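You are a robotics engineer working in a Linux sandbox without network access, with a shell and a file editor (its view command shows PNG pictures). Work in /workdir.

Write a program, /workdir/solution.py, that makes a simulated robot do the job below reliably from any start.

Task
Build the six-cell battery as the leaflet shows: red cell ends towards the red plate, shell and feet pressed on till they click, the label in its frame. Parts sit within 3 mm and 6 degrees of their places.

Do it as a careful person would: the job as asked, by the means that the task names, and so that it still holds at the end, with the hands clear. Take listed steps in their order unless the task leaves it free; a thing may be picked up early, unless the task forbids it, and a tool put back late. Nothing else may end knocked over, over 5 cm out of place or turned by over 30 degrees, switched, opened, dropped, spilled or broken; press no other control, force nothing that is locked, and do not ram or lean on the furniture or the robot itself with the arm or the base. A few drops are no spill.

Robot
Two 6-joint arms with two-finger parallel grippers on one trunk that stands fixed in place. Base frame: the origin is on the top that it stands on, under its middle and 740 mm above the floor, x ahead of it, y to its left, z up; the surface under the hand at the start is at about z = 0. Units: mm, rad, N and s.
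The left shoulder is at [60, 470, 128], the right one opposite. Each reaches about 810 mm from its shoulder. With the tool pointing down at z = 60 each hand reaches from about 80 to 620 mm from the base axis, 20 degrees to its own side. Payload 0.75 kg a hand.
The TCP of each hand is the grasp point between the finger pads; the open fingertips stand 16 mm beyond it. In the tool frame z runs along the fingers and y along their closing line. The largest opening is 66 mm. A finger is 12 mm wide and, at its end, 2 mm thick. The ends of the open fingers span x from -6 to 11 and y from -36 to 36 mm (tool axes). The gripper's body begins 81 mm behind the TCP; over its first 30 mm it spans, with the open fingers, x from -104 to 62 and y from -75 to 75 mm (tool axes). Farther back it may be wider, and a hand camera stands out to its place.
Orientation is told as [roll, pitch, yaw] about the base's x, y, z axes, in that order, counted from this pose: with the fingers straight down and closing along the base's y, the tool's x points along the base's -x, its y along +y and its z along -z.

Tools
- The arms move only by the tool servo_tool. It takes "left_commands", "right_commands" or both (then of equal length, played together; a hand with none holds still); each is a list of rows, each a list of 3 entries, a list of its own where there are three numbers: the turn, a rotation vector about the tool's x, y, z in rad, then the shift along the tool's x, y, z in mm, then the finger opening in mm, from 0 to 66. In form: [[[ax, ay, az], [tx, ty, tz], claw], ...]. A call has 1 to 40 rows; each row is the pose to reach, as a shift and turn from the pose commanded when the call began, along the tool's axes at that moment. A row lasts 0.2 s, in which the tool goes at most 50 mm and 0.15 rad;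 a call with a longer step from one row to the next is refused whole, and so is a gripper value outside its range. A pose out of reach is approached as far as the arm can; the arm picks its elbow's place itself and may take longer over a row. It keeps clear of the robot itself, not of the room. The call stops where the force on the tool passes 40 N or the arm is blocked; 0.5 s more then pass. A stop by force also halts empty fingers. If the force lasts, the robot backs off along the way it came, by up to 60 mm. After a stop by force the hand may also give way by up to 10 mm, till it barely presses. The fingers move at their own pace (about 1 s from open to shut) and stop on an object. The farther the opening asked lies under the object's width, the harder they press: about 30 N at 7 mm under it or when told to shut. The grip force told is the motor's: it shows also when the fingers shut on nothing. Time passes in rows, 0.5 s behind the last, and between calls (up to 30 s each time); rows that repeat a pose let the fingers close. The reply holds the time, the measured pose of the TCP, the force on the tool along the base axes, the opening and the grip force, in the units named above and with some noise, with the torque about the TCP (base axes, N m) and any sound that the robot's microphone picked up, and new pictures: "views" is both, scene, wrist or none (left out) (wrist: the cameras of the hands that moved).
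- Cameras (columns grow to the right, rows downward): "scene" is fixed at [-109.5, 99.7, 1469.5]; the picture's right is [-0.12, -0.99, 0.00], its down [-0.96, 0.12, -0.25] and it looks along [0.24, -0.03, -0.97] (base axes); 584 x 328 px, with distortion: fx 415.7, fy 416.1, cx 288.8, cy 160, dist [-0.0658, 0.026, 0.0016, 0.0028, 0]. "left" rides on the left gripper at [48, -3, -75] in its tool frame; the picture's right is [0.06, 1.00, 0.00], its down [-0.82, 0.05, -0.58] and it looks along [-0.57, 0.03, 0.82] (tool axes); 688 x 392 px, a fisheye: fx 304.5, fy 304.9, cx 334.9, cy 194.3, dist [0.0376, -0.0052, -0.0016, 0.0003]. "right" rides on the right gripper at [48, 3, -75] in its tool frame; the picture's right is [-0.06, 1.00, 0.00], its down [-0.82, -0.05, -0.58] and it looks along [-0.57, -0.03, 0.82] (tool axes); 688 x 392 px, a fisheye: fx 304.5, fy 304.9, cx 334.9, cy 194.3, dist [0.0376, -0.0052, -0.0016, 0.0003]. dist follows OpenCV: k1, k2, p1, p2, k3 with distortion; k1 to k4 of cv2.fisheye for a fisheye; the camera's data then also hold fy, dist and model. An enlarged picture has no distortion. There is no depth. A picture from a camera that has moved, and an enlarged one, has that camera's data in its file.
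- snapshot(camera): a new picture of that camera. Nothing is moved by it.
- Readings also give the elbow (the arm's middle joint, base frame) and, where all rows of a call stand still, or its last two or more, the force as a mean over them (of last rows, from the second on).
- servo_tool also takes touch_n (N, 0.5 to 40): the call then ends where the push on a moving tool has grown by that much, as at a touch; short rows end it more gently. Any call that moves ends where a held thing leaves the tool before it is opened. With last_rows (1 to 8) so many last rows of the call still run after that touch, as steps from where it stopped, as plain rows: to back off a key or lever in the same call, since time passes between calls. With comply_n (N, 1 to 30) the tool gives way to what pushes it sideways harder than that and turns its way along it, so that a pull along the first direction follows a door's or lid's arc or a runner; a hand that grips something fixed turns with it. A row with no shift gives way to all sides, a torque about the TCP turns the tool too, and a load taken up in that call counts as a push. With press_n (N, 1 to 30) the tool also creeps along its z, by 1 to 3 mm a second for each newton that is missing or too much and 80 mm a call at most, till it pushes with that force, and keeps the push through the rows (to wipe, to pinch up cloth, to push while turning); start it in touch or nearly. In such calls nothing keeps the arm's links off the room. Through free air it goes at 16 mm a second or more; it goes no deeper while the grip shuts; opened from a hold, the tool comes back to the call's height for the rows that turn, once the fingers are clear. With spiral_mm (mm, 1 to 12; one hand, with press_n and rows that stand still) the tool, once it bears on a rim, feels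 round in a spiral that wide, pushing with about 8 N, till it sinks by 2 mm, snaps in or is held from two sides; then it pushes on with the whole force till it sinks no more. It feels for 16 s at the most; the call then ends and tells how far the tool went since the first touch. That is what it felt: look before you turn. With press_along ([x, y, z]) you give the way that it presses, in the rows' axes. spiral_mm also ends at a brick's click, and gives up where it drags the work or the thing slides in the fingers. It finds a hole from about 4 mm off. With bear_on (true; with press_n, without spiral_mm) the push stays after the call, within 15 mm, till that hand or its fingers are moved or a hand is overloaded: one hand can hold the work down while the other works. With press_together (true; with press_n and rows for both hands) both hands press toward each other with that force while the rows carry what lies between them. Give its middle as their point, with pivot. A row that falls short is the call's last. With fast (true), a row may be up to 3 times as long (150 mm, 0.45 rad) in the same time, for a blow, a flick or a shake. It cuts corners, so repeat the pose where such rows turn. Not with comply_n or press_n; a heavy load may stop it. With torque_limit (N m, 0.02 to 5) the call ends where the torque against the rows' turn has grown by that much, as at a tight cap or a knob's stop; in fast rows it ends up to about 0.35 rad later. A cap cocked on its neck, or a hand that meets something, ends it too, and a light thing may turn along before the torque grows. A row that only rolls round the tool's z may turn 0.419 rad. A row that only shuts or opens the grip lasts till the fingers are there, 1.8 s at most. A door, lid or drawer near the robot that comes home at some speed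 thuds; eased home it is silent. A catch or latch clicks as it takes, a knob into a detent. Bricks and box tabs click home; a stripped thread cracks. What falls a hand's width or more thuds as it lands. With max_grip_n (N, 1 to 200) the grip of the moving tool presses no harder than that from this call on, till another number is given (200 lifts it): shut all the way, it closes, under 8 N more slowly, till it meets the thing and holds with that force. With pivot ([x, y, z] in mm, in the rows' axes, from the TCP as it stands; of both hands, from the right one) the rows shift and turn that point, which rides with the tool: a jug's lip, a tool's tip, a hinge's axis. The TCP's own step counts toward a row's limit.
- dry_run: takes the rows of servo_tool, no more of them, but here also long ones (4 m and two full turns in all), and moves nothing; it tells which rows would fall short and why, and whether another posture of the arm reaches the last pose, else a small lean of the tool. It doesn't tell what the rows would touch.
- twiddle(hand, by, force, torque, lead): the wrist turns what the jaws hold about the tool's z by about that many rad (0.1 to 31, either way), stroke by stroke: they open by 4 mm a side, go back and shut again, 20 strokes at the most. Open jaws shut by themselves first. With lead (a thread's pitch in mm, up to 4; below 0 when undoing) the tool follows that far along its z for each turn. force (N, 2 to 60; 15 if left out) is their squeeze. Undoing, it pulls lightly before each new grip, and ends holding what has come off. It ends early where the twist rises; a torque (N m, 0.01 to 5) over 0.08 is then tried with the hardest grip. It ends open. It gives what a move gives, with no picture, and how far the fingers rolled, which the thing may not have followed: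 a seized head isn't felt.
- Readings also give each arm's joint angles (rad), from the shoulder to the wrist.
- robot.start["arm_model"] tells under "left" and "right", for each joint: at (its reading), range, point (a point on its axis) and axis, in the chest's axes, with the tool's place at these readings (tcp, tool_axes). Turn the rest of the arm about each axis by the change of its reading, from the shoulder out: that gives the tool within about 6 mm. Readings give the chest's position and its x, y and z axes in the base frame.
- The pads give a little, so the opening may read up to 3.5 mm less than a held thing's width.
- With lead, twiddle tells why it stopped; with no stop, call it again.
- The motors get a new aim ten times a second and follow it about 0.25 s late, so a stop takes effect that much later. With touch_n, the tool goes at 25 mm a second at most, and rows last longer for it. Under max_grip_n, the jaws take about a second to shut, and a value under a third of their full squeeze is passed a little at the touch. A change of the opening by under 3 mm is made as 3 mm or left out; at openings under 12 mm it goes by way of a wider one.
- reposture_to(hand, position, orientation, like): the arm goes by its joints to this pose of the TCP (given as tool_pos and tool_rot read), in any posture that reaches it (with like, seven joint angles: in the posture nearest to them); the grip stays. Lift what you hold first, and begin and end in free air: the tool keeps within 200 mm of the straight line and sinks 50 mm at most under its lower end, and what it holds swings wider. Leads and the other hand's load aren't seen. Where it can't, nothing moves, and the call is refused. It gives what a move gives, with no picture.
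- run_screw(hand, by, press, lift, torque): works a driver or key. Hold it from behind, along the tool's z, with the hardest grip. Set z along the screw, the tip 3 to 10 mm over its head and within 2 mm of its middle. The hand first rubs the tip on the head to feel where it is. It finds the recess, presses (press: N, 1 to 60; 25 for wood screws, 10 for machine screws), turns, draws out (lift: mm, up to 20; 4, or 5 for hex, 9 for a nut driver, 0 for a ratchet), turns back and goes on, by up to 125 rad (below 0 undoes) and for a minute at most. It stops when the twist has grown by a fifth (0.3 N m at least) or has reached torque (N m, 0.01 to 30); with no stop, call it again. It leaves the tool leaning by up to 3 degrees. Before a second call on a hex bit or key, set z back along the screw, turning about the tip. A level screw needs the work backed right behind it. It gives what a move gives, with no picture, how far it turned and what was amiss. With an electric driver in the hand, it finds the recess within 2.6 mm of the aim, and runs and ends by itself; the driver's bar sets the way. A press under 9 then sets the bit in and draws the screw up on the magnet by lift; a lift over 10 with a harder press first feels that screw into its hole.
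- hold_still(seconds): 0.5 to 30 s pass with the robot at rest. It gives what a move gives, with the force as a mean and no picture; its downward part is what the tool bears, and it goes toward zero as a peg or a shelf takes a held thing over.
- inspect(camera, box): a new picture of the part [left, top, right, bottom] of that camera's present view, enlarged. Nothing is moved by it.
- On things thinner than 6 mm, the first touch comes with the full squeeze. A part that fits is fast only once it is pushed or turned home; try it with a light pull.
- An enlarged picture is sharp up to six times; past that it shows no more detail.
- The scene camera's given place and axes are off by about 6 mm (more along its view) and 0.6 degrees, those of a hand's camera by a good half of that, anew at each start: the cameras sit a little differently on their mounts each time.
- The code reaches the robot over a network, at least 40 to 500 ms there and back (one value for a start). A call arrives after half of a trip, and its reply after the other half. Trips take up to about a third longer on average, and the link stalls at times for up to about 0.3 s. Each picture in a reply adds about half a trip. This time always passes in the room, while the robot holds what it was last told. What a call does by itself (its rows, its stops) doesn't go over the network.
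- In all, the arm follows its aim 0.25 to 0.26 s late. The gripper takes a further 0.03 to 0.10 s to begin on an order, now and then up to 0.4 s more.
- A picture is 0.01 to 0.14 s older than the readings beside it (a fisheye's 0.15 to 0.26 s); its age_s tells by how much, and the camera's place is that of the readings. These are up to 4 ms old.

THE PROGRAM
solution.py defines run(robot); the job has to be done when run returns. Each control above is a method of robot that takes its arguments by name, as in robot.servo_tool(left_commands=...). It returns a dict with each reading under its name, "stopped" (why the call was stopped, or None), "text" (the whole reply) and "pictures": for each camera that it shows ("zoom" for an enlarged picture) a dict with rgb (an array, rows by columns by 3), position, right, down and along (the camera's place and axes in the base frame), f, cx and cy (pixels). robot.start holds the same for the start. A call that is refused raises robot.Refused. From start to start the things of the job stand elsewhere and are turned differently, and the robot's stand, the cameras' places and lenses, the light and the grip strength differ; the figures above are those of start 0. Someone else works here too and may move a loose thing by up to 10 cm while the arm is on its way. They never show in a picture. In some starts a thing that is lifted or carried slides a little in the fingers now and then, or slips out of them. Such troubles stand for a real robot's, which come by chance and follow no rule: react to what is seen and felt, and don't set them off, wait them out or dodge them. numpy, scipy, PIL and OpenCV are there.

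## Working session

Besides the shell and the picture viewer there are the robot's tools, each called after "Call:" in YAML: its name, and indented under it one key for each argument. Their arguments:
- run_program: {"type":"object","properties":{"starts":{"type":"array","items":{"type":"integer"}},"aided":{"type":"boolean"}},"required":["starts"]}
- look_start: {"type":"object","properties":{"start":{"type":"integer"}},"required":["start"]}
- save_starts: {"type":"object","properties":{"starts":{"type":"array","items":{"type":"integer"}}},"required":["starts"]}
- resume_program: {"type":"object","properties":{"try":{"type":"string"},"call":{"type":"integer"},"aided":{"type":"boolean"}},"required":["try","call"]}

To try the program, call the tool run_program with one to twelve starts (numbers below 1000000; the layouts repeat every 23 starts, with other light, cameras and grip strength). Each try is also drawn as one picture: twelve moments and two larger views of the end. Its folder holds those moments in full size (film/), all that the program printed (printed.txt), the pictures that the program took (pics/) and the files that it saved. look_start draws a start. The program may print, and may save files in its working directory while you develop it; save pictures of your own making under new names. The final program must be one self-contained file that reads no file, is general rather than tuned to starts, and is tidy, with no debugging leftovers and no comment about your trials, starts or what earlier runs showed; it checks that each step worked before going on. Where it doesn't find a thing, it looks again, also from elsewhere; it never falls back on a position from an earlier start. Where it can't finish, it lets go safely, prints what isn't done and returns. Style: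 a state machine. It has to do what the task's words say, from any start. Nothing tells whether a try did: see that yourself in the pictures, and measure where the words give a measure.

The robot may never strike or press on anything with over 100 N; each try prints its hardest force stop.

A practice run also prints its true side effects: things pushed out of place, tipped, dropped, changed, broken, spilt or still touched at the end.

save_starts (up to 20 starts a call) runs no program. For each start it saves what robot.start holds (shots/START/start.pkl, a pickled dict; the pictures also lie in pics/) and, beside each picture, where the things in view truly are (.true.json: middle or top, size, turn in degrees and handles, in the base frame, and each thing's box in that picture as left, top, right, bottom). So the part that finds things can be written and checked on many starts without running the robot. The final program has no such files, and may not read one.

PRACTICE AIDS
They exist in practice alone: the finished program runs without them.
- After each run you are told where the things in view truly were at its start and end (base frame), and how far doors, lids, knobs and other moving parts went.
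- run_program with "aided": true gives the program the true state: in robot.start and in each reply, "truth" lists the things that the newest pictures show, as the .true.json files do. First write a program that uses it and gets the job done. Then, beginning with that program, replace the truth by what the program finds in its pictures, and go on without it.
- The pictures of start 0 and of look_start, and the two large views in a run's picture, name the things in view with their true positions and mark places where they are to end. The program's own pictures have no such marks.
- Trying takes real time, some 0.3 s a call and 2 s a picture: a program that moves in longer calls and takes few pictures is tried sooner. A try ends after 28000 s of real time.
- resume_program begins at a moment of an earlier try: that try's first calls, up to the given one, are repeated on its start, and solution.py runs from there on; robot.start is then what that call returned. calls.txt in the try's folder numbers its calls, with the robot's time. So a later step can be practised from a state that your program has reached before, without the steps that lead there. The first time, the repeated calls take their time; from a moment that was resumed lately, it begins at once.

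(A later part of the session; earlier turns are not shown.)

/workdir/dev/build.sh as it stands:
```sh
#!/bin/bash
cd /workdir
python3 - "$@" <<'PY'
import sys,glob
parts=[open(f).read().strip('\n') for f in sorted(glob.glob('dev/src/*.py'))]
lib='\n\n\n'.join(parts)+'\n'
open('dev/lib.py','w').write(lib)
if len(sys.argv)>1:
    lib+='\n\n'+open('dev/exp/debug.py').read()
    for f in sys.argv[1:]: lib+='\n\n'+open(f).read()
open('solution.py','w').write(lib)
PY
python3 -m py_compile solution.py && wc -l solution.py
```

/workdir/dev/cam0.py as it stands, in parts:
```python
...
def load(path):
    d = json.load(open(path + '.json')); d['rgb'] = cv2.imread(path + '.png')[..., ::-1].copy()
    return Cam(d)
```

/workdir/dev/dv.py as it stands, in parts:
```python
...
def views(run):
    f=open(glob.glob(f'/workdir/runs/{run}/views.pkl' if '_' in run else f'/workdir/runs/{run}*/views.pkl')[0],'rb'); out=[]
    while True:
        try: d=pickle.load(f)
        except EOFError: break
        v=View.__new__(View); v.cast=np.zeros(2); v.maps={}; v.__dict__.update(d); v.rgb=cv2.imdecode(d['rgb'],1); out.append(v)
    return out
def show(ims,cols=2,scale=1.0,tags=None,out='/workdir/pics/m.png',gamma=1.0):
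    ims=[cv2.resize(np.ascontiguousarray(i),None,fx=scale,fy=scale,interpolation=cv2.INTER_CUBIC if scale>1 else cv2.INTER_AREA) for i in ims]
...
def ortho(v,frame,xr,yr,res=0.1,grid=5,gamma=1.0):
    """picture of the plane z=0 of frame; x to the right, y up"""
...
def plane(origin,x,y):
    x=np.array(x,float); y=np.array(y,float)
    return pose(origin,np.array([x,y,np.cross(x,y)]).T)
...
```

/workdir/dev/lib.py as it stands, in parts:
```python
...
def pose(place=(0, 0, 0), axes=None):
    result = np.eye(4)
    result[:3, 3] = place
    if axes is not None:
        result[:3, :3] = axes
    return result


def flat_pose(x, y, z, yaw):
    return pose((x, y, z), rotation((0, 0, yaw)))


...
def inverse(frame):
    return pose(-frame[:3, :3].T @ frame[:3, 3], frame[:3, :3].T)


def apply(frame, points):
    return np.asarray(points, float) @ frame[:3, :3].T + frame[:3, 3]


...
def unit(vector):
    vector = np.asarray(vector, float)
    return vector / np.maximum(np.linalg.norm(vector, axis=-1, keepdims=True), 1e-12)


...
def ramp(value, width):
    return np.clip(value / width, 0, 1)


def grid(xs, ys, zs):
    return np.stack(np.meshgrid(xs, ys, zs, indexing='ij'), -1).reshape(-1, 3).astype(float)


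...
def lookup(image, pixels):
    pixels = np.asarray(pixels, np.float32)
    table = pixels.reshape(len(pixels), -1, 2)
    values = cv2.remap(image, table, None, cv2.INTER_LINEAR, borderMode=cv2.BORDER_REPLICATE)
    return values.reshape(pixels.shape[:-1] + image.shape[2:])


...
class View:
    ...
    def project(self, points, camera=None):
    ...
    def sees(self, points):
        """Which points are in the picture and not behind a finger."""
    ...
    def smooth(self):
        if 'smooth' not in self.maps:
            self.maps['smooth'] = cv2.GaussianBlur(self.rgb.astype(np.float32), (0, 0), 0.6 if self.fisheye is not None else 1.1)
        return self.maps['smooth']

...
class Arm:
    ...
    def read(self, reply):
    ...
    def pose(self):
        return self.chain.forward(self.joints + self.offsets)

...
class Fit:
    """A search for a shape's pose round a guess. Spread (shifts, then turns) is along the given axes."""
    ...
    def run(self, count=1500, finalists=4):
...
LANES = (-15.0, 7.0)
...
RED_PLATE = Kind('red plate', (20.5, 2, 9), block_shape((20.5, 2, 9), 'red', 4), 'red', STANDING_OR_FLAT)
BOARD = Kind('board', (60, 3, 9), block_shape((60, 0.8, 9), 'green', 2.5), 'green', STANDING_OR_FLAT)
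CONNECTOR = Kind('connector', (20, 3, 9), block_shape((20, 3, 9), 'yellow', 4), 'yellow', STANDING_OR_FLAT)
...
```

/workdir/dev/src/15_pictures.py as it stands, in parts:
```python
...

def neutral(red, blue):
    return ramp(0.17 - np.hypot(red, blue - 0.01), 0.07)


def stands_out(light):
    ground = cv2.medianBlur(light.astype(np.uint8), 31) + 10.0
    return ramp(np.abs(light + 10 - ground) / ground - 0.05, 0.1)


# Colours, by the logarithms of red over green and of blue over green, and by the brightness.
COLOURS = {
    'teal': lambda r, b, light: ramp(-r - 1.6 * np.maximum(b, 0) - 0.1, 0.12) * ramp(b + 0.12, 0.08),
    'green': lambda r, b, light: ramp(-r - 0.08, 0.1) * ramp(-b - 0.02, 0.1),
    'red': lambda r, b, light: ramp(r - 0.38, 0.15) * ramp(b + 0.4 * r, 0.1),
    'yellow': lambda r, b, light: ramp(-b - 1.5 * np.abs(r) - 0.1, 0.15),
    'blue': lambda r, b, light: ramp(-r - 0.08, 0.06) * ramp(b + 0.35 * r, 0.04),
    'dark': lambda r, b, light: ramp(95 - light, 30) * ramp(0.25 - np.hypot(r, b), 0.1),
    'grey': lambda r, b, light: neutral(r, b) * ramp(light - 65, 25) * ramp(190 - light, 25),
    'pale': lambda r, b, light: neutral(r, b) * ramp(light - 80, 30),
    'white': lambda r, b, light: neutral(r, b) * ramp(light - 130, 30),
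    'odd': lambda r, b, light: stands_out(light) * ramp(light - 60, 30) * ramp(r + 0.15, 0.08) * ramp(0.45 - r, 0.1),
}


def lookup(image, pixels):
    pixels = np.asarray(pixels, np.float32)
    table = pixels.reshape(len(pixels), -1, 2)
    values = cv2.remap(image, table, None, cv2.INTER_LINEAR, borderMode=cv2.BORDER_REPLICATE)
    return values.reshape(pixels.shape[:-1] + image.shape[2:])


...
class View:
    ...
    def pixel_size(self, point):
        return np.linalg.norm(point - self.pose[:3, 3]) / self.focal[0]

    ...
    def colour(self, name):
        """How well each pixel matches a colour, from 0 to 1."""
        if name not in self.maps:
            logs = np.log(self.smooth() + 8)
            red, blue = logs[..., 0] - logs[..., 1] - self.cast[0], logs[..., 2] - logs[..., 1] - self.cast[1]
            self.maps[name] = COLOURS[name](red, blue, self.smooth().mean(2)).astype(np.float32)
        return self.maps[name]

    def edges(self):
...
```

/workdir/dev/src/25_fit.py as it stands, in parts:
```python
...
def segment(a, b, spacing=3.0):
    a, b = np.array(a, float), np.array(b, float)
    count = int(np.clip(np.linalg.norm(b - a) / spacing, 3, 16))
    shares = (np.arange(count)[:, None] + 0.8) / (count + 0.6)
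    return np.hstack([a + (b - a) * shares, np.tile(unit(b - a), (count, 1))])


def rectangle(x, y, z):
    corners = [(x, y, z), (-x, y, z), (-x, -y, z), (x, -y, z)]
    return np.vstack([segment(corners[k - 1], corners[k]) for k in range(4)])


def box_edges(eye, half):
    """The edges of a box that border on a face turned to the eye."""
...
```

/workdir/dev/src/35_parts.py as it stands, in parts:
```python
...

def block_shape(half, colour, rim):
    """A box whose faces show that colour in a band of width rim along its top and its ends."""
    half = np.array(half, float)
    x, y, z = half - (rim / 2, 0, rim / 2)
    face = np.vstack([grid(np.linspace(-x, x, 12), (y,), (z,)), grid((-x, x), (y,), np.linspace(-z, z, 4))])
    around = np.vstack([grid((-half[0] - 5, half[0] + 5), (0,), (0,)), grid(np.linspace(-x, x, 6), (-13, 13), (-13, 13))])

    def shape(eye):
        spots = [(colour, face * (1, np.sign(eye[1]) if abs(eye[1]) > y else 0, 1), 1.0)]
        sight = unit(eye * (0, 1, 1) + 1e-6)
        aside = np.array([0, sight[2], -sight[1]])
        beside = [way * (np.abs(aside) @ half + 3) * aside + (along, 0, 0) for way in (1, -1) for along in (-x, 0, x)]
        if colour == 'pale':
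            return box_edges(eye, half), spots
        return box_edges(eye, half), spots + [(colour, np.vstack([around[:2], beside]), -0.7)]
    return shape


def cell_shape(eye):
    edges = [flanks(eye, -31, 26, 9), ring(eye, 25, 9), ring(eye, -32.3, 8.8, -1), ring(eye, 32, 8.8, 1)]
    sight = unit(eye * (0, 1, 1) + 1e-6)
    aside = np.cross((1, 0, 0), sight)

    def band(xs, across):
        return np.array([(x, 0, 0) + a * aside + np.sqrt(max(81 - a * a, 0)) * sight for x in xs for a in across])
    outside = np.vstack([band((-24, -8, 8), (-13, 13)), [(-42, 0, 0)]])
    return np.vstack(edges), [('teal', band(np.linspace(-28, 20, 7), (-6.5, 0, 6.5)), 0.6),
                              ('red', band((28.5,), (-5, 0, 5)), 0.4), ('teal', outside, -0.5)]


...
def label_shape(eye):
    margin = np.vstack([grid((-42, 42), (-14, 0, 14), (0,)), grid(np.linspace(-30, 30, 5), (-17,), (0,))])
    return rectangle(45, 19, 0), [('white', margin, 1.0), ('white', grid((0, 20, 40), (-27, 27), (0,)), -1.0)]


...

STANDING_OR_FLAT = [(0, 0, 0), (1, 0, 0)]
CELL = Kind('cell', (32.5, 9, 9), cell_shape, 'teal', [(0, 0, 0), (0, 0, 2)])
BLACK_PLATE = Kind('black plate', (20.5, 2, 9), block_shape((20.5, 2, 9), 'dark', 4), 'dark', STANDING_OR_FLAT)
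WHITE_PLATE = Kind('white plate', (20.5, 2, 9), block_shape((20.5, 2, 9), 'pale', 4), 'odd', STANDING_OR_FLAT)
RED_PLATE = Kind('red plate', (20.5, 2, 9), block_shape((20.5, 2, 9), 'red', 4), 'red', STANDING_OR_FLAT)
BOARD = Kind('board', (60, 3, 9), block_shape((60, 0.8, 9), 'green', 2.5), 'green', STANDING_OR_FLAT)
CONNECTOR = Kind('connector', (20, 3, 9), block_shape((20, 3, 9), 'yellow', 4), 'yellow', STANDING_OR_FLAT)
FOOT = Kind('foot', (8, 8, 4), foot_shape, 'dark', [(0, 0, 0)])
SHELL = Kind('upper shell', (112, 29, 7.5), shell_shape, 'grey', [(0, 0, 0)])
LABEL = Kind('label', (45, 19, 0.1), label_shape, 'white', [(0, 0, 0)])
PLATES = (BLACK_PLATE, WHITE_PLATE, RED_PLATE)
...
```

Call:
run_program:
  starts: [11]
  aided: true

```text
start 11: the program ran to its end; ended at 112 s after 80 calls; force stops 0; side effects: cp label is still touched; picture: runs/019_start11/film.png
truly, at the start (base frame, mm): round cell middle [200.0, 518.0, 14.0], turned -74.0 degrees; round cell middle [459.0, 421.0, 9.0], turned -135.0 degrees; round cell middle [252.0, 568.0, 9.0], turned 54.0 degrees; round cell middle [104.0, 114.0, 9.0], turned -110.0 degrees; round cell middle [379.0, 136.0, 9.0], turned 92.0 degrees; round cell middle [100.0, 292.0, 9.0], turned 68.0 degrees; black contact plate middle [377.0, 365.0, 15.0], turned -90.0 degrees; white contact plate middle [377.0, 465.0, 15.0], turned -90.0 degrees; white contact plate middle [377.0, 315.0, 15.0], turned -90.0 degrees; red contact plate middle [377.0, 415.0, 15.0], turned -90.0 degrees; green protection board middle [167.0, 98.0, 9.0], turned -99.0 degrees; yellow connector middle [280.0, -202.0, 15.0], turned -156.0 degrees; rating label middle [474.0, 110.0, 75.0], turned -92.0 degrees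; upper shell middle [362.0, -157.0, 16.0], turned -108.0 degrees; rubber foot middle [475.0, -69.0, 4.0], turned 150.0 degrees; rubber foot middle [134.0, -132.0, 4.0], turned 143.0 degrees
truly, at the end (base frame, mm): round cell middle [200.0, 518.0, 14.0], turned -74.0 degrees; round cell middle [459.0, 421.0, 9.0], turned -135.0 degrees; round cell middle [252.0, 568.0, 9.0], turned 54.0 degrees; round cell middle [104.0, 114.0, 9.0], turned -110.0 degrees; round cell middle [379.0, 136.0, 9.0], turned 92.0 degrees; round cell middle [100.0, 292.0, 9.0], turned 68.0 degrees; black contact plate middle [377.0, 365.0, 15.0], turned -90.0 degrees; white contact plate middle [377.0, 465.0, 15.0], turned -90.0 degrees; white contact plate middle [377.0, 315.0, 15.0], turned -90.0 degrees; red contact plate middle [377.0, 415.0, 15.0], turned -90.0 degrees; green protection board middle [167.0, 98.0, 9.0], turned -99.0 degrees; yellow connector middle [280.0, -202.0, 15.0], turned -156.0 degrees; rating label middle [440.0, 111.0, 131.0], turned -92.0 degrees; upper shell middle [362.0, -157.0, 16.0], turned -108.0 degrees; rubber foot middle [475.0, -69.0, 4.0], turned 150.0 degrees; rubber foot middle [134.0, -132.0, 4.0], turned 143.0 degrees
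jig [275.76 100.23   0.  ] -89.79107506274313 n 15 med 0.15384730196981167 rms 0.2576498150104824
high 1.02 [ 1.45  0.25  0.41  0.14 -0.25  0.11]
[ 1.1   0.48  1.9  -1.68  0.98  0.75] [ 1.09  0.47  1.93 -1.7   0.97 -2.37]
near 1.19 [-1.99 -1.13  1.07 -0.06 -0.69 -0.28]
0.0 30.0 [-1.1  3.   6.2]
0.0 [ 0.9 -2.9 -2.7] None [{'name': 'rating label', 'centre': [474.0, 108.0, 82.0], 'size': [38.0, 90.0, 0.0], 'yaw': -92.0, 'tilt': 4, 'foot_top_z': [75.0, 88.0]}]
0.0 [ 1.  -1.  -1.2] None [{'name': 'rating label', 'centre': [468.0, 112.0, 87.0], 'size': [38.0, 90.0, 0.0], 'yaw': -92.0, 'tilt': 16, 'foot_top_z': [75.0, 100.0]}]
0.0 [ 0.2 -0.6 -1.5] None [{'name': 'rating label', 'centre': [454.0, 110.0, 100.0], 'size': [38.0, 90.0, 0.0], 'yaw': -92.0, 'tilt': 28, 'foot_top_z': [80.0, 120.0]}]
0.0 [-0.3  2.  -2.2] None [{'name': 'rating label', 'centre': [440.0, 110.0, 131.0], 'size': [38.0, 90.0, 0.0], 'yaw': -92.0, 'tilt': 28, 'foot_top_z': [111.0, 151.0]}]
```

```bash
cd /workdir/dev; python3 -c "
from dv import *
V=views('019')
print([(i,v.tag) for i,v in enumerate(V)])
I=[3,4,5,6,7,9,11,13,14,15]
show([V[i].rgb for i in I],4,0.46,[V[i].tag for i in I],gamma=.8)
show([V[0].rgb,V[1].rgb],2,1,out='/workdir/pics/m2.png')
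"
```

```text
[(0, 'leaflet'), (1, 'leaflet'), (2, 'high'), (3, 'near'), (4, 'open'), (5, 'open R'), (6, 'shut'), (7, 'shut R'), (8, '(0, 0, 8)'), (9, '(0, 0, 8) R'), (10, '(-5, 0, 20)'), (11, '(-5, 0, 20) R'), (12, '(-15, 0, 40)'), (13, '(-15, 0, 40) R'), (14, '(-30, 0, 70)'), (15, '(-30, 0, 70) R')]
```

View /workdir/pics/m.png

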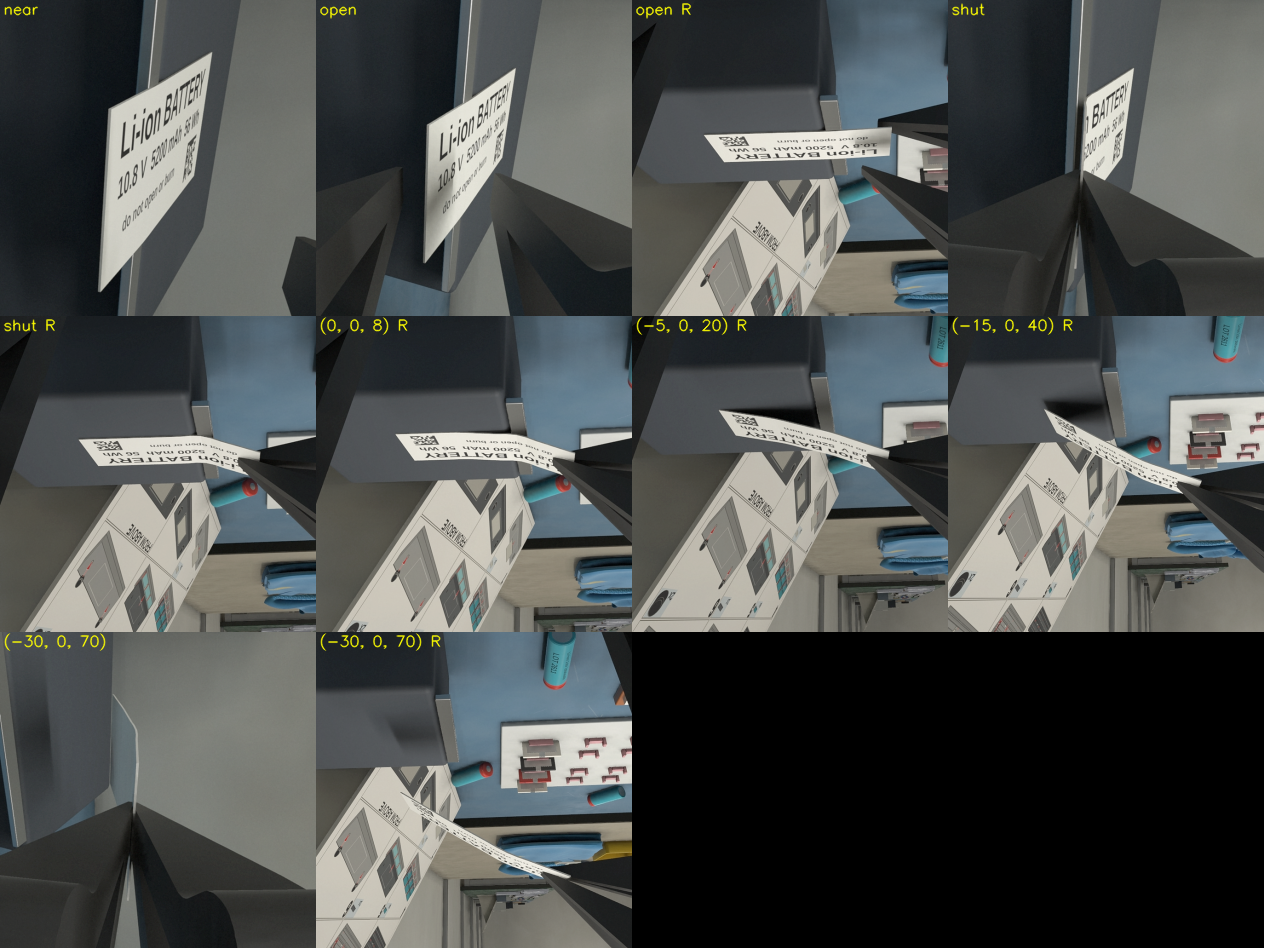

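View /workdir/pics/m2.png

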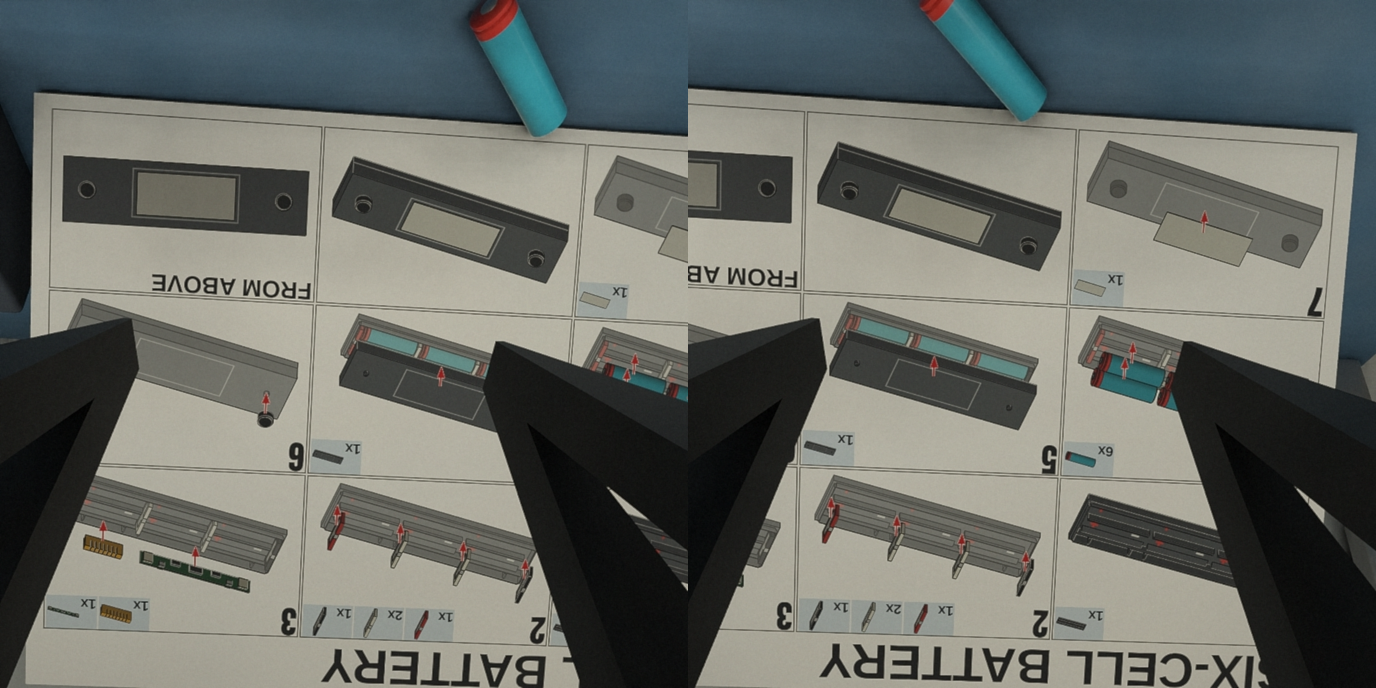

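```bash
cd /workdir/dev
cat > t15.py <<'EOF'
from dv import *
V=views('011'); T=pickle.load(open('layouts.pkl','rb'))[5]
ims=[]
def P(name,k=0):
    t=[t for t in T if name in t['name']][k]; return flat_pose(*t['centre'],np.radians(t['yaw']+(90 if 'plate' in name else 0)))
for name,kind,I,y,xr in (('red contact plate',RED_PLATE,[42,43,41,39],2,24),('connector',CONNECTOR,[21,22],3,24),('board',BOARD,[25,24],2.6,64)):
    for i in I:
        v=V[i]; v.tool=None; f=Fit(kind.shape,[v],P(name),(5,5,4,.03,.03,.03)).run()
        e=apply(inverse(f.pose),v.pose[:3,3]); s=np.sign(e[1]); print(i,round(f.score,2),e)
        if f.score>0.6 and abs(e[1])>30: ims.append(ortho(v,f.pose@plane((0,s*y,0),(1,0,0),(0,0,1)),(-xr,xr),(-11,11),0.11 if xr>30 else 0.08,5,.6))
show(ims,1,1)
EOF
python3 t15.py
```

```text
42 1.06 [ -4.83  55.11 135.73]
43 -1.0 [ -9.32 133.01 120.34]
41 1.08 [ -4.31  57.57 135.67]
39 1.07 [  12.7  -117.53  141.14]
21 1.14 [  3.67  83.68 126.3 ]
22 1.12 [ -0.95 -68.55 130.36]
25 1.09 [  6.38  88.85 143.49]
24 0.88 [ -4.33 -90.71 145.82]
```

View /workdir/pics/m.png

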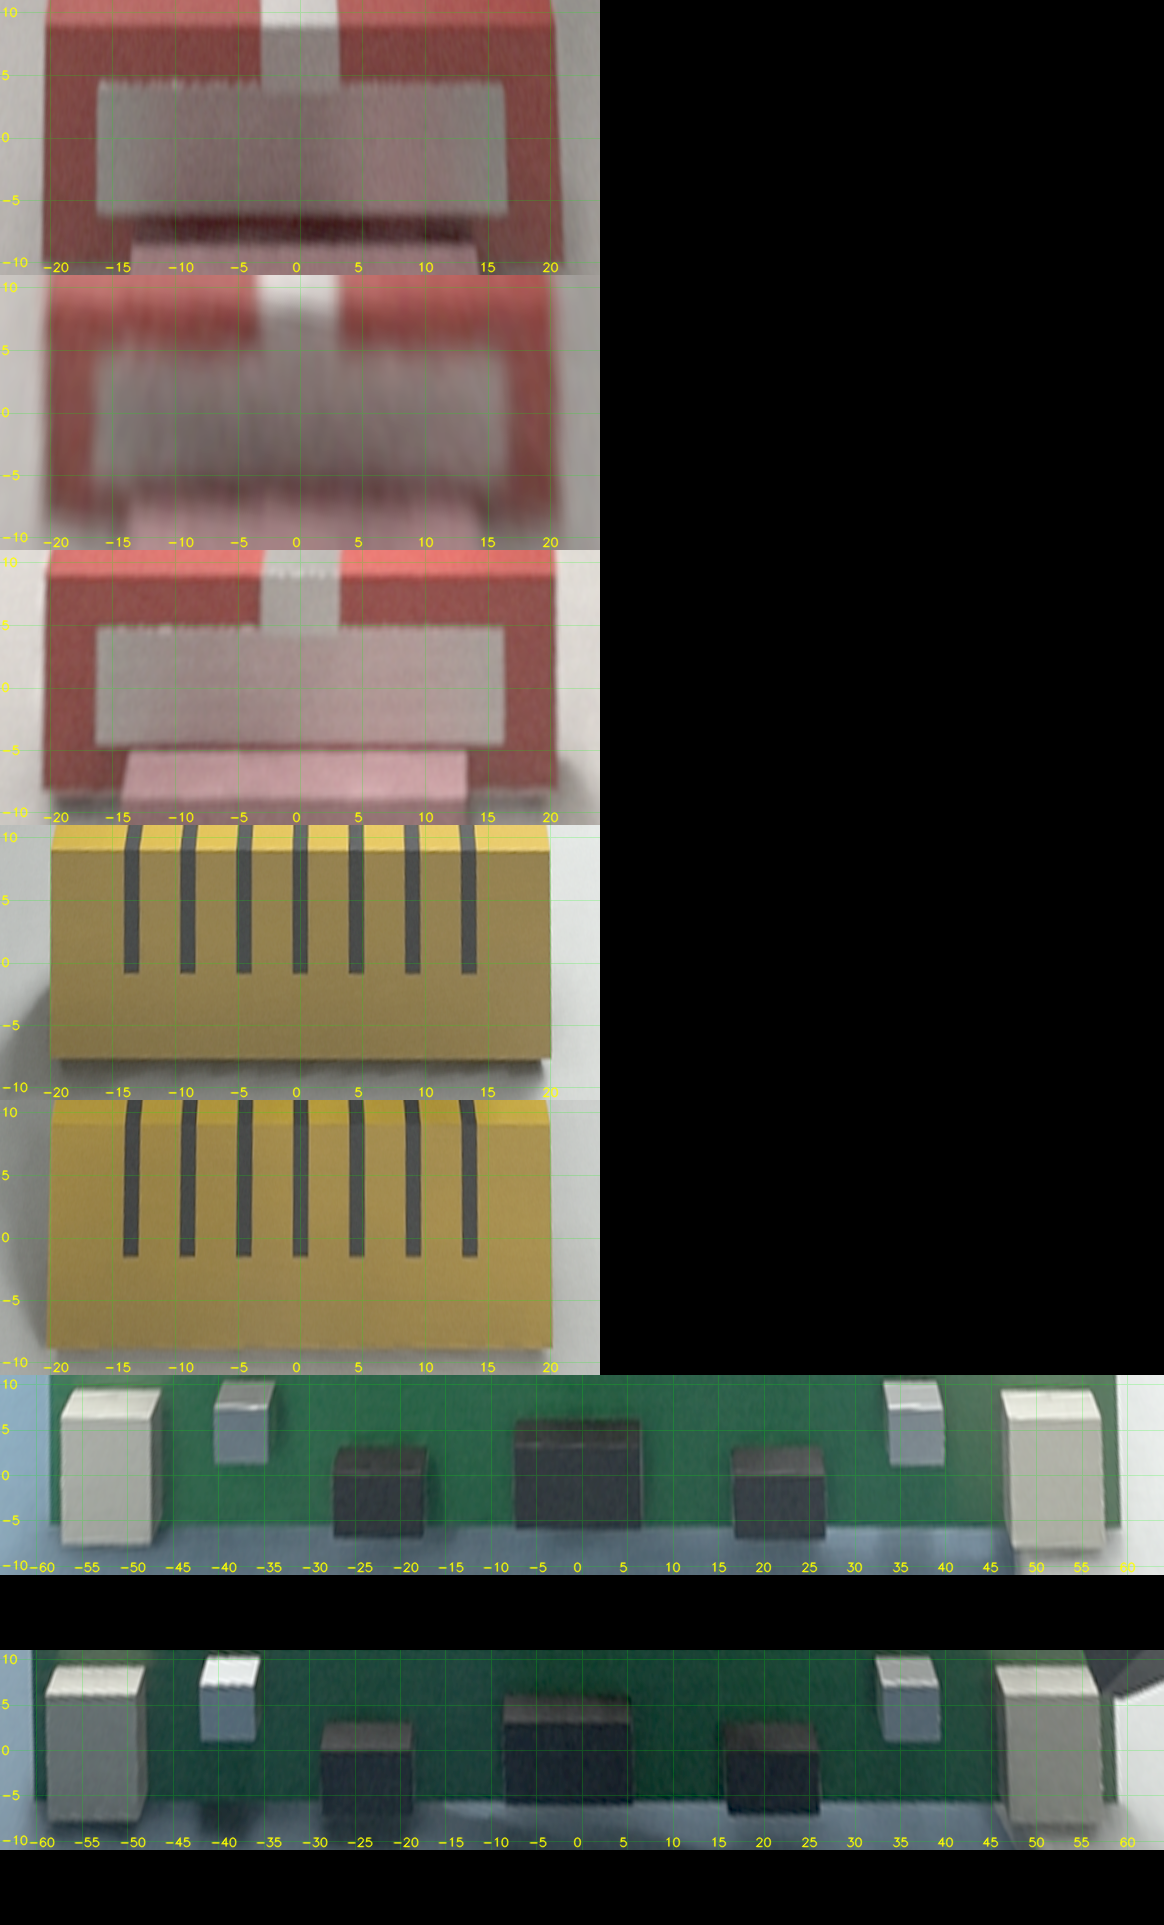

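```bash
cd /workdir/dev; cat > t16.py <<'EOF'
from dv import *
for s in (0,1,6,7,8,10,11,12,13,17,20,21):
    V=views(f'013_start{s}'); T=pickle.load(open('layouts.pkl','rb'))[s]
    for side in ('left','right'):
        P=apply(V[0].jig,grid((-80,-70,-60,-10,0,10,60,70,80),LANES,(10,))); C=[]
        for v in V:
            if v.side==side and v.tag=='cal':
                m=v.sees(P)
                if m.sum()>3: C.append(np.median(lookup(v.smooth(),v.project(P[m])),0))
        C=np.array(C); l=np.log(C+8); c=np.c_[l[:,0]-l[:,1],l[:,2]-l[:,1]]
        W=[];B=[]
        for v in V:
            if v.side==side and v.tag=='survey':
                im=v.smooth().reshape(-1,3); L=im.mean(1); lg=np.log(im+8); r,b=lg[:,0]-lg[:,1],lg[:,2]-lg[:,1]
                m=(r<-.15)&(b>.05)&(L>50); B.append(np.r_[np.median(r[m]),np.median(b[m]),np.median(L[m])]); W.append(np.percentile(L,99))
        print(s,side[0],'floor',np.median(c,0),c.std(0),C.mean(1).astype(int),'bench',np.median(B,0)[:2],np.array(B)[:,2].astype(int),np.array(W).astype(int))
EOF
python3 t16.py
```

```text
0 l floor [0.02 0.02] [0.01 0.  ] [124  98 122 121 126  99 162] bench [-0.22  0.13] [156 145 130 142 155] [254 254 245 254 254]
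0 r floor [0.01 0.01] [0. 0.] [134 130  93 117 136 113 128 128 146] bench [-0.24  0.15] [105 104 108 140 129] [245 249 251 254 236]
1 l floor [ 0.04 -0.02] [0. 0.] [169 119 117 108 150 114 166] bench [-0.19  0.1 ] [150 132 135 165 168] [254 253 251 254 254]
1 r floor [0.   0.02] [0. 0.] [116 120  87  99 115 101 112 104 126] bench [-0.24  0.15] [114  93  93 138 148] [235 215 214 250 252]
6 l floor [-0.04  0.02] [0. 0.] [128  91 107 115 120  98 131] bench [-0.28  0.14] [142 131 129 150 140] [251 253 251 254 241]
6 r floor [-0.03  0.02] [0. 0.] [105 114  90 101 113  99 107  99 118] bench [-0.27  0.15] [102  88 109 119 125] [238 203 243 239 229]
7 l floor [0.01 0.03] [0. 0.] [114 127  85  68 104  69 104  87 112] bench [-0.22  0.14] [134  99 103 124 129] [234 199 221 216 224]
7 r floor [-0.02  0.04] [0. 0.] [127 146  94 112 116 104 134 109 145] bench [-0.26  0.17] [108  96 110 119 128] [252 232 251 243 221]
8 l floor [-0.01  0.04] [0. 0.] [109  78  92 100  80 107  80 112] bench [-0.24  0.15] [135 115 109 126 129] [241 226 228 235 240]
8 r floor [-0.    0.06] [0.01 0.01] [133 116  94 103 130 116 130 109 137] bench [-0.25  0.18] [ 98 110 101 113 140] [247 254 242 244 244]
10 l floor [-0.07  0.04] [0. 0.] [157 157  86  85 109  93 135  91 159] bench [-0.29  0.16] [141 108 106 146 160] [245 224 230 248 254]
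10 r floor [-0.03  0.04] [0.   0.01] [150 148 100  97 128 109 138 105 141] bench [-0.27  0.16] [110 106  99 131 151] [243 246 229 245 253]
11 l floor [-0.02 -0.  ] [0. 0.] [113 106  77  79 112  97 108  94 127] bench [-0.25  0.12] [121 107 101 127 131] [235 205 224 249 248]
11 r floor [-0.01 -0.  ] [0. 0.] [130  94 111 117 127 106 140] bench [-0.25  0.14] [ 97  93 100 101 134] [239 139 229 237 238]
12 l floor [-0.05  0.09] [0.   0.01] [118 128  83  86 115  85 125  99 154] bench [-0.29  0.21] [134  97 104 122 139] [252 210 228 232 240]
12 r floor [-0.09  0.09] [0.   0.01] [139 158  84  97 135 112 134 126 163] bench [-0.34  0.23] [ 99  97 106 127 139] [248 221 246 253 236]
13 l floor [-0.07  0.05] [0. 0.] [109 110  81  79  99  93 101  85 116] bench [-0.3   0.16] [141 114  96 140 138] [242 215 224 252 238]
13 r floor [-0.02  0.04] [0. 0.] [122  89 125 125 111  90 114] bench [-0.26  0.16] [106  81  99 116 139] [229 208 223 231 241]
17 l floor [-0.06  0.04] [0.   0.01] [106 109  69  78  84  78 118  79 109] bench [-0.28  0.16] [128 100 103 120 155] [225 209 245 229 254]
17 r floor [-0.02  0.03] [0.01 0.01] [143 152  82 118 142 115 137 107 150] bench [-0.27  0.15] [121  94  94 121 146] [254 226 224 239 253]
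20 l floor [-0.05  0.02] [0. 0.] [121 111  86 100 114  85 129 100 146] bench [-0.28  0.14] [150 137 122 135 148] [254 253 253 254 254]
20 r floor [-0.02 -0.  ] [0. 0.] [138 101 122 121 129 117 145] bench [-0.27  0.14] [103  86  92 105 145] [240 141 213 241 254]
21 l floor [0.02 0.03] [0. 0.] [151 108 127 116 119  97 148] bench [-0.21  0.15] [142 106 110 142 146] [254 238 229 254 245]
21 r floor [ 0.04 -0.02] [0. 0.] [124 115  86 107 136 106 140 110 131] bench [-0.21  0.12] [110  95  96 109 139] [246 230 232 226 250]
```

```bash
cd /workdir/dev; python3 - <<'EOF'
s=open('src/15_pictures.py').read()
a=s.index('def neutral'); b=s.index('def lookup')
s=s[:a]+'''def neutral(red, blue):
    return ramp(0.15 - np.hypot(red, blue), 0.07)


# Colours, by the logarithms of red over green (r) and of blue over green (b), by the brightness (light)
# and by the brightness over that of the surroundings (ratio).
COLOURS = {
    'teal': lambda r, b, light, ratio: ramp(-r - 1.6 * np.maximum(b + 0.03, 0) - 0.08, 0.12) * ramp(b + 0.15, 0.08),
    'green': lambda r, b, light, ratio: ramp(-r - 0.06, 0.1) * ramp(-b - 0.05, 0.1),
    'red': lambda r, b, light, ratio: ramp(r - 0.4, 0.15) * ramp(b + 0.4 * r + 0.02, 0.1),
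    'pink': lambda r, b, light, ratio: ramp(r - 0.12, 0.08) * ramp(b + 0.04, 0.04),
    'yellow': lambda r, b, light, ratio: ramp(-b - 1.5 * np.abs(r - 0.02) - 0.13, 0.15),
    'blue': lambda r, b, light, ratio: ramp(-r - 0.08, 0.06) * ramp(b + 0.35 * r + 0.01, 0.04),
    'dark': lambda r, b, light, ratio: np.maximum(ramp(75 - light, 30), ramp(0.72 - ratio, 0.2)) * ramp(0.25 - np.hypot(r, b), 0.1),
    'grey': lambda r, b, light, ratio: neutral(r, b) * ramp(light - 55, 25) * ramp(190 - light, 25),
    'pale': lambda r, b, light, ratio: neutral(r, b) * ramp(light - 70, 30) * ramp(ratio - 0.6, 0.2),
    'white': lambda r, b, light, ratio: neutral(r, b) * ramp(light - 130, 30),
    'odd': lambda r, b, light, ratio: ramp(np.abs(ratio - 1) - 0.12, 0.1) * ramp(light - 60, 30) * ramp(r + 0.13, 0.08) * ramp(0.45 - r, 0.1),
}


'''+s[b:]
s=s.replace('''            logs = np.log(self.smooth() + 8)
            red, blue = logs[..., 0] - logs[..., 1] - self.cast[0], logs[..., 2] - logs[..., 1] - self.cast[1]
            self.maps[name] = COLOURS[name](red, blue, self.smooth().mean(2)).astype(np.float32)
        return self.maps[name]
''','''            self.maps[name] = COLOURS[name](*self.tones()).astype(np.float32)
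        return self.maps[name]

    def tones(self):
        if 'tones' not in self.maps:
            logs, light = np.log(self.smooth() + 8), self.smooth().mean(2)
            small = cv2.resize(light, None, fx=100 / self.focal[0], fy=100 / self.focal[0], interpolation=cv2.INTER_AREA)
            ground = cv2.resize(cv2.medianBlur(small.astype(np.uint8), 21), light.shape[::-1]) + 10.0
            self.maps['tones'] = (logs[..., 0] - logs[..., 1] - self.cast[0], logs[..., 2] - logs[..., 1] - self.cast[1],
                                  light, (light + 10) / ground)
        return self.maps['tones']
''')
open('src/15_pictures.py','w').write(s)

s=open('src/25_fit.py').read()
s=s.replace("count = int(np.clip(np.linalg.norm(b - a) / spacing, 3, 16))","count = int(np.clip(np.linalg.norm(b - a) / spacing, 4, 14))")
s=s.replace('''def rectangle(x, y, z):
    corners = [(x, y, z), (-x, y, z), (-x, -y, z), (x, -y, z)]
    return np.vstack([segment(corners[k - 1], corners[k]) for k in range(4)])
''','''def polygon(corners):
    return np.vstack([segment(corners[k - 1], corners[k]) for k in range(len(corners))])


def rectangle(x, y, z):
    return polygon([(x, y, z), (-x, y, z), (-x, -y, z), (x, -y, z)])


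def panel(left, right, y, low, high):
    """An upright rectangle."""
    return polygon([(left, y, low), (right, y, low), (right, y, high), (left, y, high)])
''')
open('src/25_fit.py','w').write(s)

s=open('src/35_parts.py').read()
a=s.index('def block_shape'); b=s.index('def cell_shape')
s=s[:a]+'''def block_shape(half, details):
    """A box; details(y) gives the edges and spots of the face at y, and details(None) those of the top."""
    half = np.array(half, float)
    faces = {key: details(key) for key in (half[1], -half[1], None)}

    def shape(eye):
        sight = unit(eye * (0, 1, 1) + 1e-6)
        shown = [faces[np.sign(eye[1]) * half[1]]] if abs(sight[1]) > 0.2 else []
        shown += [faces[None]] if sight[2] > 0.2 or not shown else []
        spots = [(name, points, weight / len(shown)) for _, marks in shown for name, points, weight in marks]
        colour = spots[0][0]
        if colour != 'pale':
            aside = np.array([0, sight[2], -sight[1]]) * (np.abs(sight[:0:-1]) @ half[1:] + 3)
            beside = [way * aside + (share * half[0], 0, 0) for way in (1, -1) for share in (-0.9, 0, 0.9)]
            spots.append((colour, np.vstack([grid((-half[0] - 6, half[0] + 6), (0,), (0,)), beside]), -0.7))
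        return np.vstack([box_edges(eye, half)] + [edges for edges, _ in shown]), spots
    return shape


def plate_shape(colour):
    along = (-18, -14, -10, -6, 6, 10, 14, 18)

    def details(y):
        if y is None:
            return np.vstack([segment((x, -2, 9), (x, 2, 9)) for x in (-3, 3)]), [(colour, grid(along, (0,), (9,)), 1.0)]
        edges = [panel(-16.3, 16.3, y, -5, 5)] + [segment((x, y, 5), (x, y, 9)) for x in (-3, 3)]
        return np.vstack(edges), [(colour, np.vstack([grid(along, (y,), (7,)), grid((-18.4, 18.4), (y,), (-4, 2))]), 1.0)]
    return block_shape((20.5, 2, 9), details)


def connector_details(y):
    bounds, between = grid((-13.5, 0, 13.5), (-0.6, 0.6), (0,)).sum(1), (-17, -11.2, -6.7, -2.2, 2.2, 6.7, 11.2, 17)
    if y is None:
        return np.vstack([segment((x, -3, 9), (x, 3, 9)) for x in bounds]), [('yellow', grid(between, (0,), (9,)), 1.0)]
    return np.vstack([segment((x, y, -1), (x, y, 9)) for x in bounds]), [('yellow', grid(between, (y,), (-5, 5)), 1.0)]


def board_details(y):
    if y is None:
        edges = [segment((x, side * 0.8, z), (x, side * 3, z)) for side in (1, -1)
                 for x, z in ((-57.5, 7), (-47.5, 7), (-40.5, 8), (-34.5, 8), (34.5, 8), (40.5, 8), (47.5, 7), (57.5, 7))]
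        return np.vstack(edges), [('green', grid(np.linspace(-58, 58, 12), (0,), (9,)), 1.0)]
    edges = [panel(*(way * np.array(span)), np.sign(y) * 3, low, high) for way in (1, -1)
             for span, low, high in (((47.5, 57.5), -7, 7), ((34.5, 40.5), 2, 8))]
    bare = np.vstack([grid((-31, -23, -12, 0, 12, 23, 31), (y,), (7.5,)), grid((-44, -31, -12, 12, 31, 44), (y,), (0,))])
    return np.vstack(edges), [('green', bare, 1.0)]


'''+s[b:]
s=s.replace("block_shape((20.5, 2, 9), 'dark', 4)","plate_shape('dark')").replace("block_shape((20.5, 2, 9), 'pale', 4)","plate_shape('pale')").replace("block_shape((20.5, 2, 9), 'red', 4)","plate_shape('red')")
s=s.replace("block_shape((60, 0.8, 9), 'green', 2.5)","block_shape((60, 0.8, 9), board_details)").replace("block_shape((20, 3, 9), 'yellow', 4)","block_shape((20, 3, 9), connector_details)")
s=s.replace("STANDING_OR_FLAT = [(0, 0, 0), (1, 0, 0)]","STANDING_OR_FLAT = [(0, 0, 0), (1, 0, 0), (-1, 0, 0)]")
s=s.replace("""    return rectangle(45, 19, 0), [('white', margin, 1.0), ('white', grid((0, 20, 40), (-27, 27), (0,)), -1.0)]""",
"""    dispenser = np.vstack([grid((0, 20, 40), (-45, -27, 27, 45), (0,)), grid((55, 75), (-30, 0, 30), (0,))])
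    return rectangle(45, 19, 0), [('white', margin, 1.0), ('white', dispenser, -0.7), ('blue', dispenser, -0.7)]""")
s=s.replace("label_shape, 'white', [(0, 0, 0)])","label_shape, 'white', [(0, 0, 0), (0, 0, 2)])")
open('src/35_parts.py','w').write(s)

s=open('dv.py').read()
s=s.replace("    return out\ndef show","""    for side in ('left','right'):
        C=[]
        for v in out:
            if v.side==side and v.tag=='cal':
                P=apply(v.jig,grid((-80,-70,-60,-10,0,10,60,70,80),LANES,(10,))); m=v.sees(P)
                if m.sum()>3: C.append(np.median(lookup(v.smooth(),v.project(P[m])),0))
        if C:
            l=np.log(np.median(C,0)+8)
            for v in out:
                if v.side==side: v.cast=l[[0,2]]-l[1]
    return out
def show""")
open('dv.py','w').write(s)
EOF
./build.sh; cat > t17.py <<'EOF'
from dv import *
ALL=pickle.load(open('layouts.pkl','rb')); ims=[];tags=[]
for s in (0,1,6,10,12,20):
    V=[v for v in views(f'013_start{s}') if v.tag=='survey']; c=np.mean([t['centre'] for t in ALL[s] if 'plate' in t['name']],0)
    P=np.array([t['centre'] for t in ALL[s] if 'plate' in t['name']])
    print(s,[int(v.sees(P).sum()) for v in V[:5]])
    v=max(V[:5],key=lambda v:v.sees(P).sum()-v.pixel_size(c)); u=v.project(c); M=np.array([[1.5,0,150-u[0]*1.5],[0,1.5,90-u[1]*1.5]])
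    ims+=[cv2.warpAffine(i,M,(300,180)) for i in [v.rgb]+[(255*v.colour(n)).astype(np.uint8) for n in ('dark','odd','red')]]; tags+=[s,'dark','odd','red']
show(ims,4,1,tags)
EOF
python3 t17.py
```

```text
940 solution.py
0 [3, 0, 2, 4, 4]
1 [0, 4, 4, 4, 4]
6 [0, 4, 4, 4, 4]
10 [0, 4, 4, 3, 4]
12 [1, 4, 4, 2, 4]
20 [3, 3, 4, 0, 2]
```

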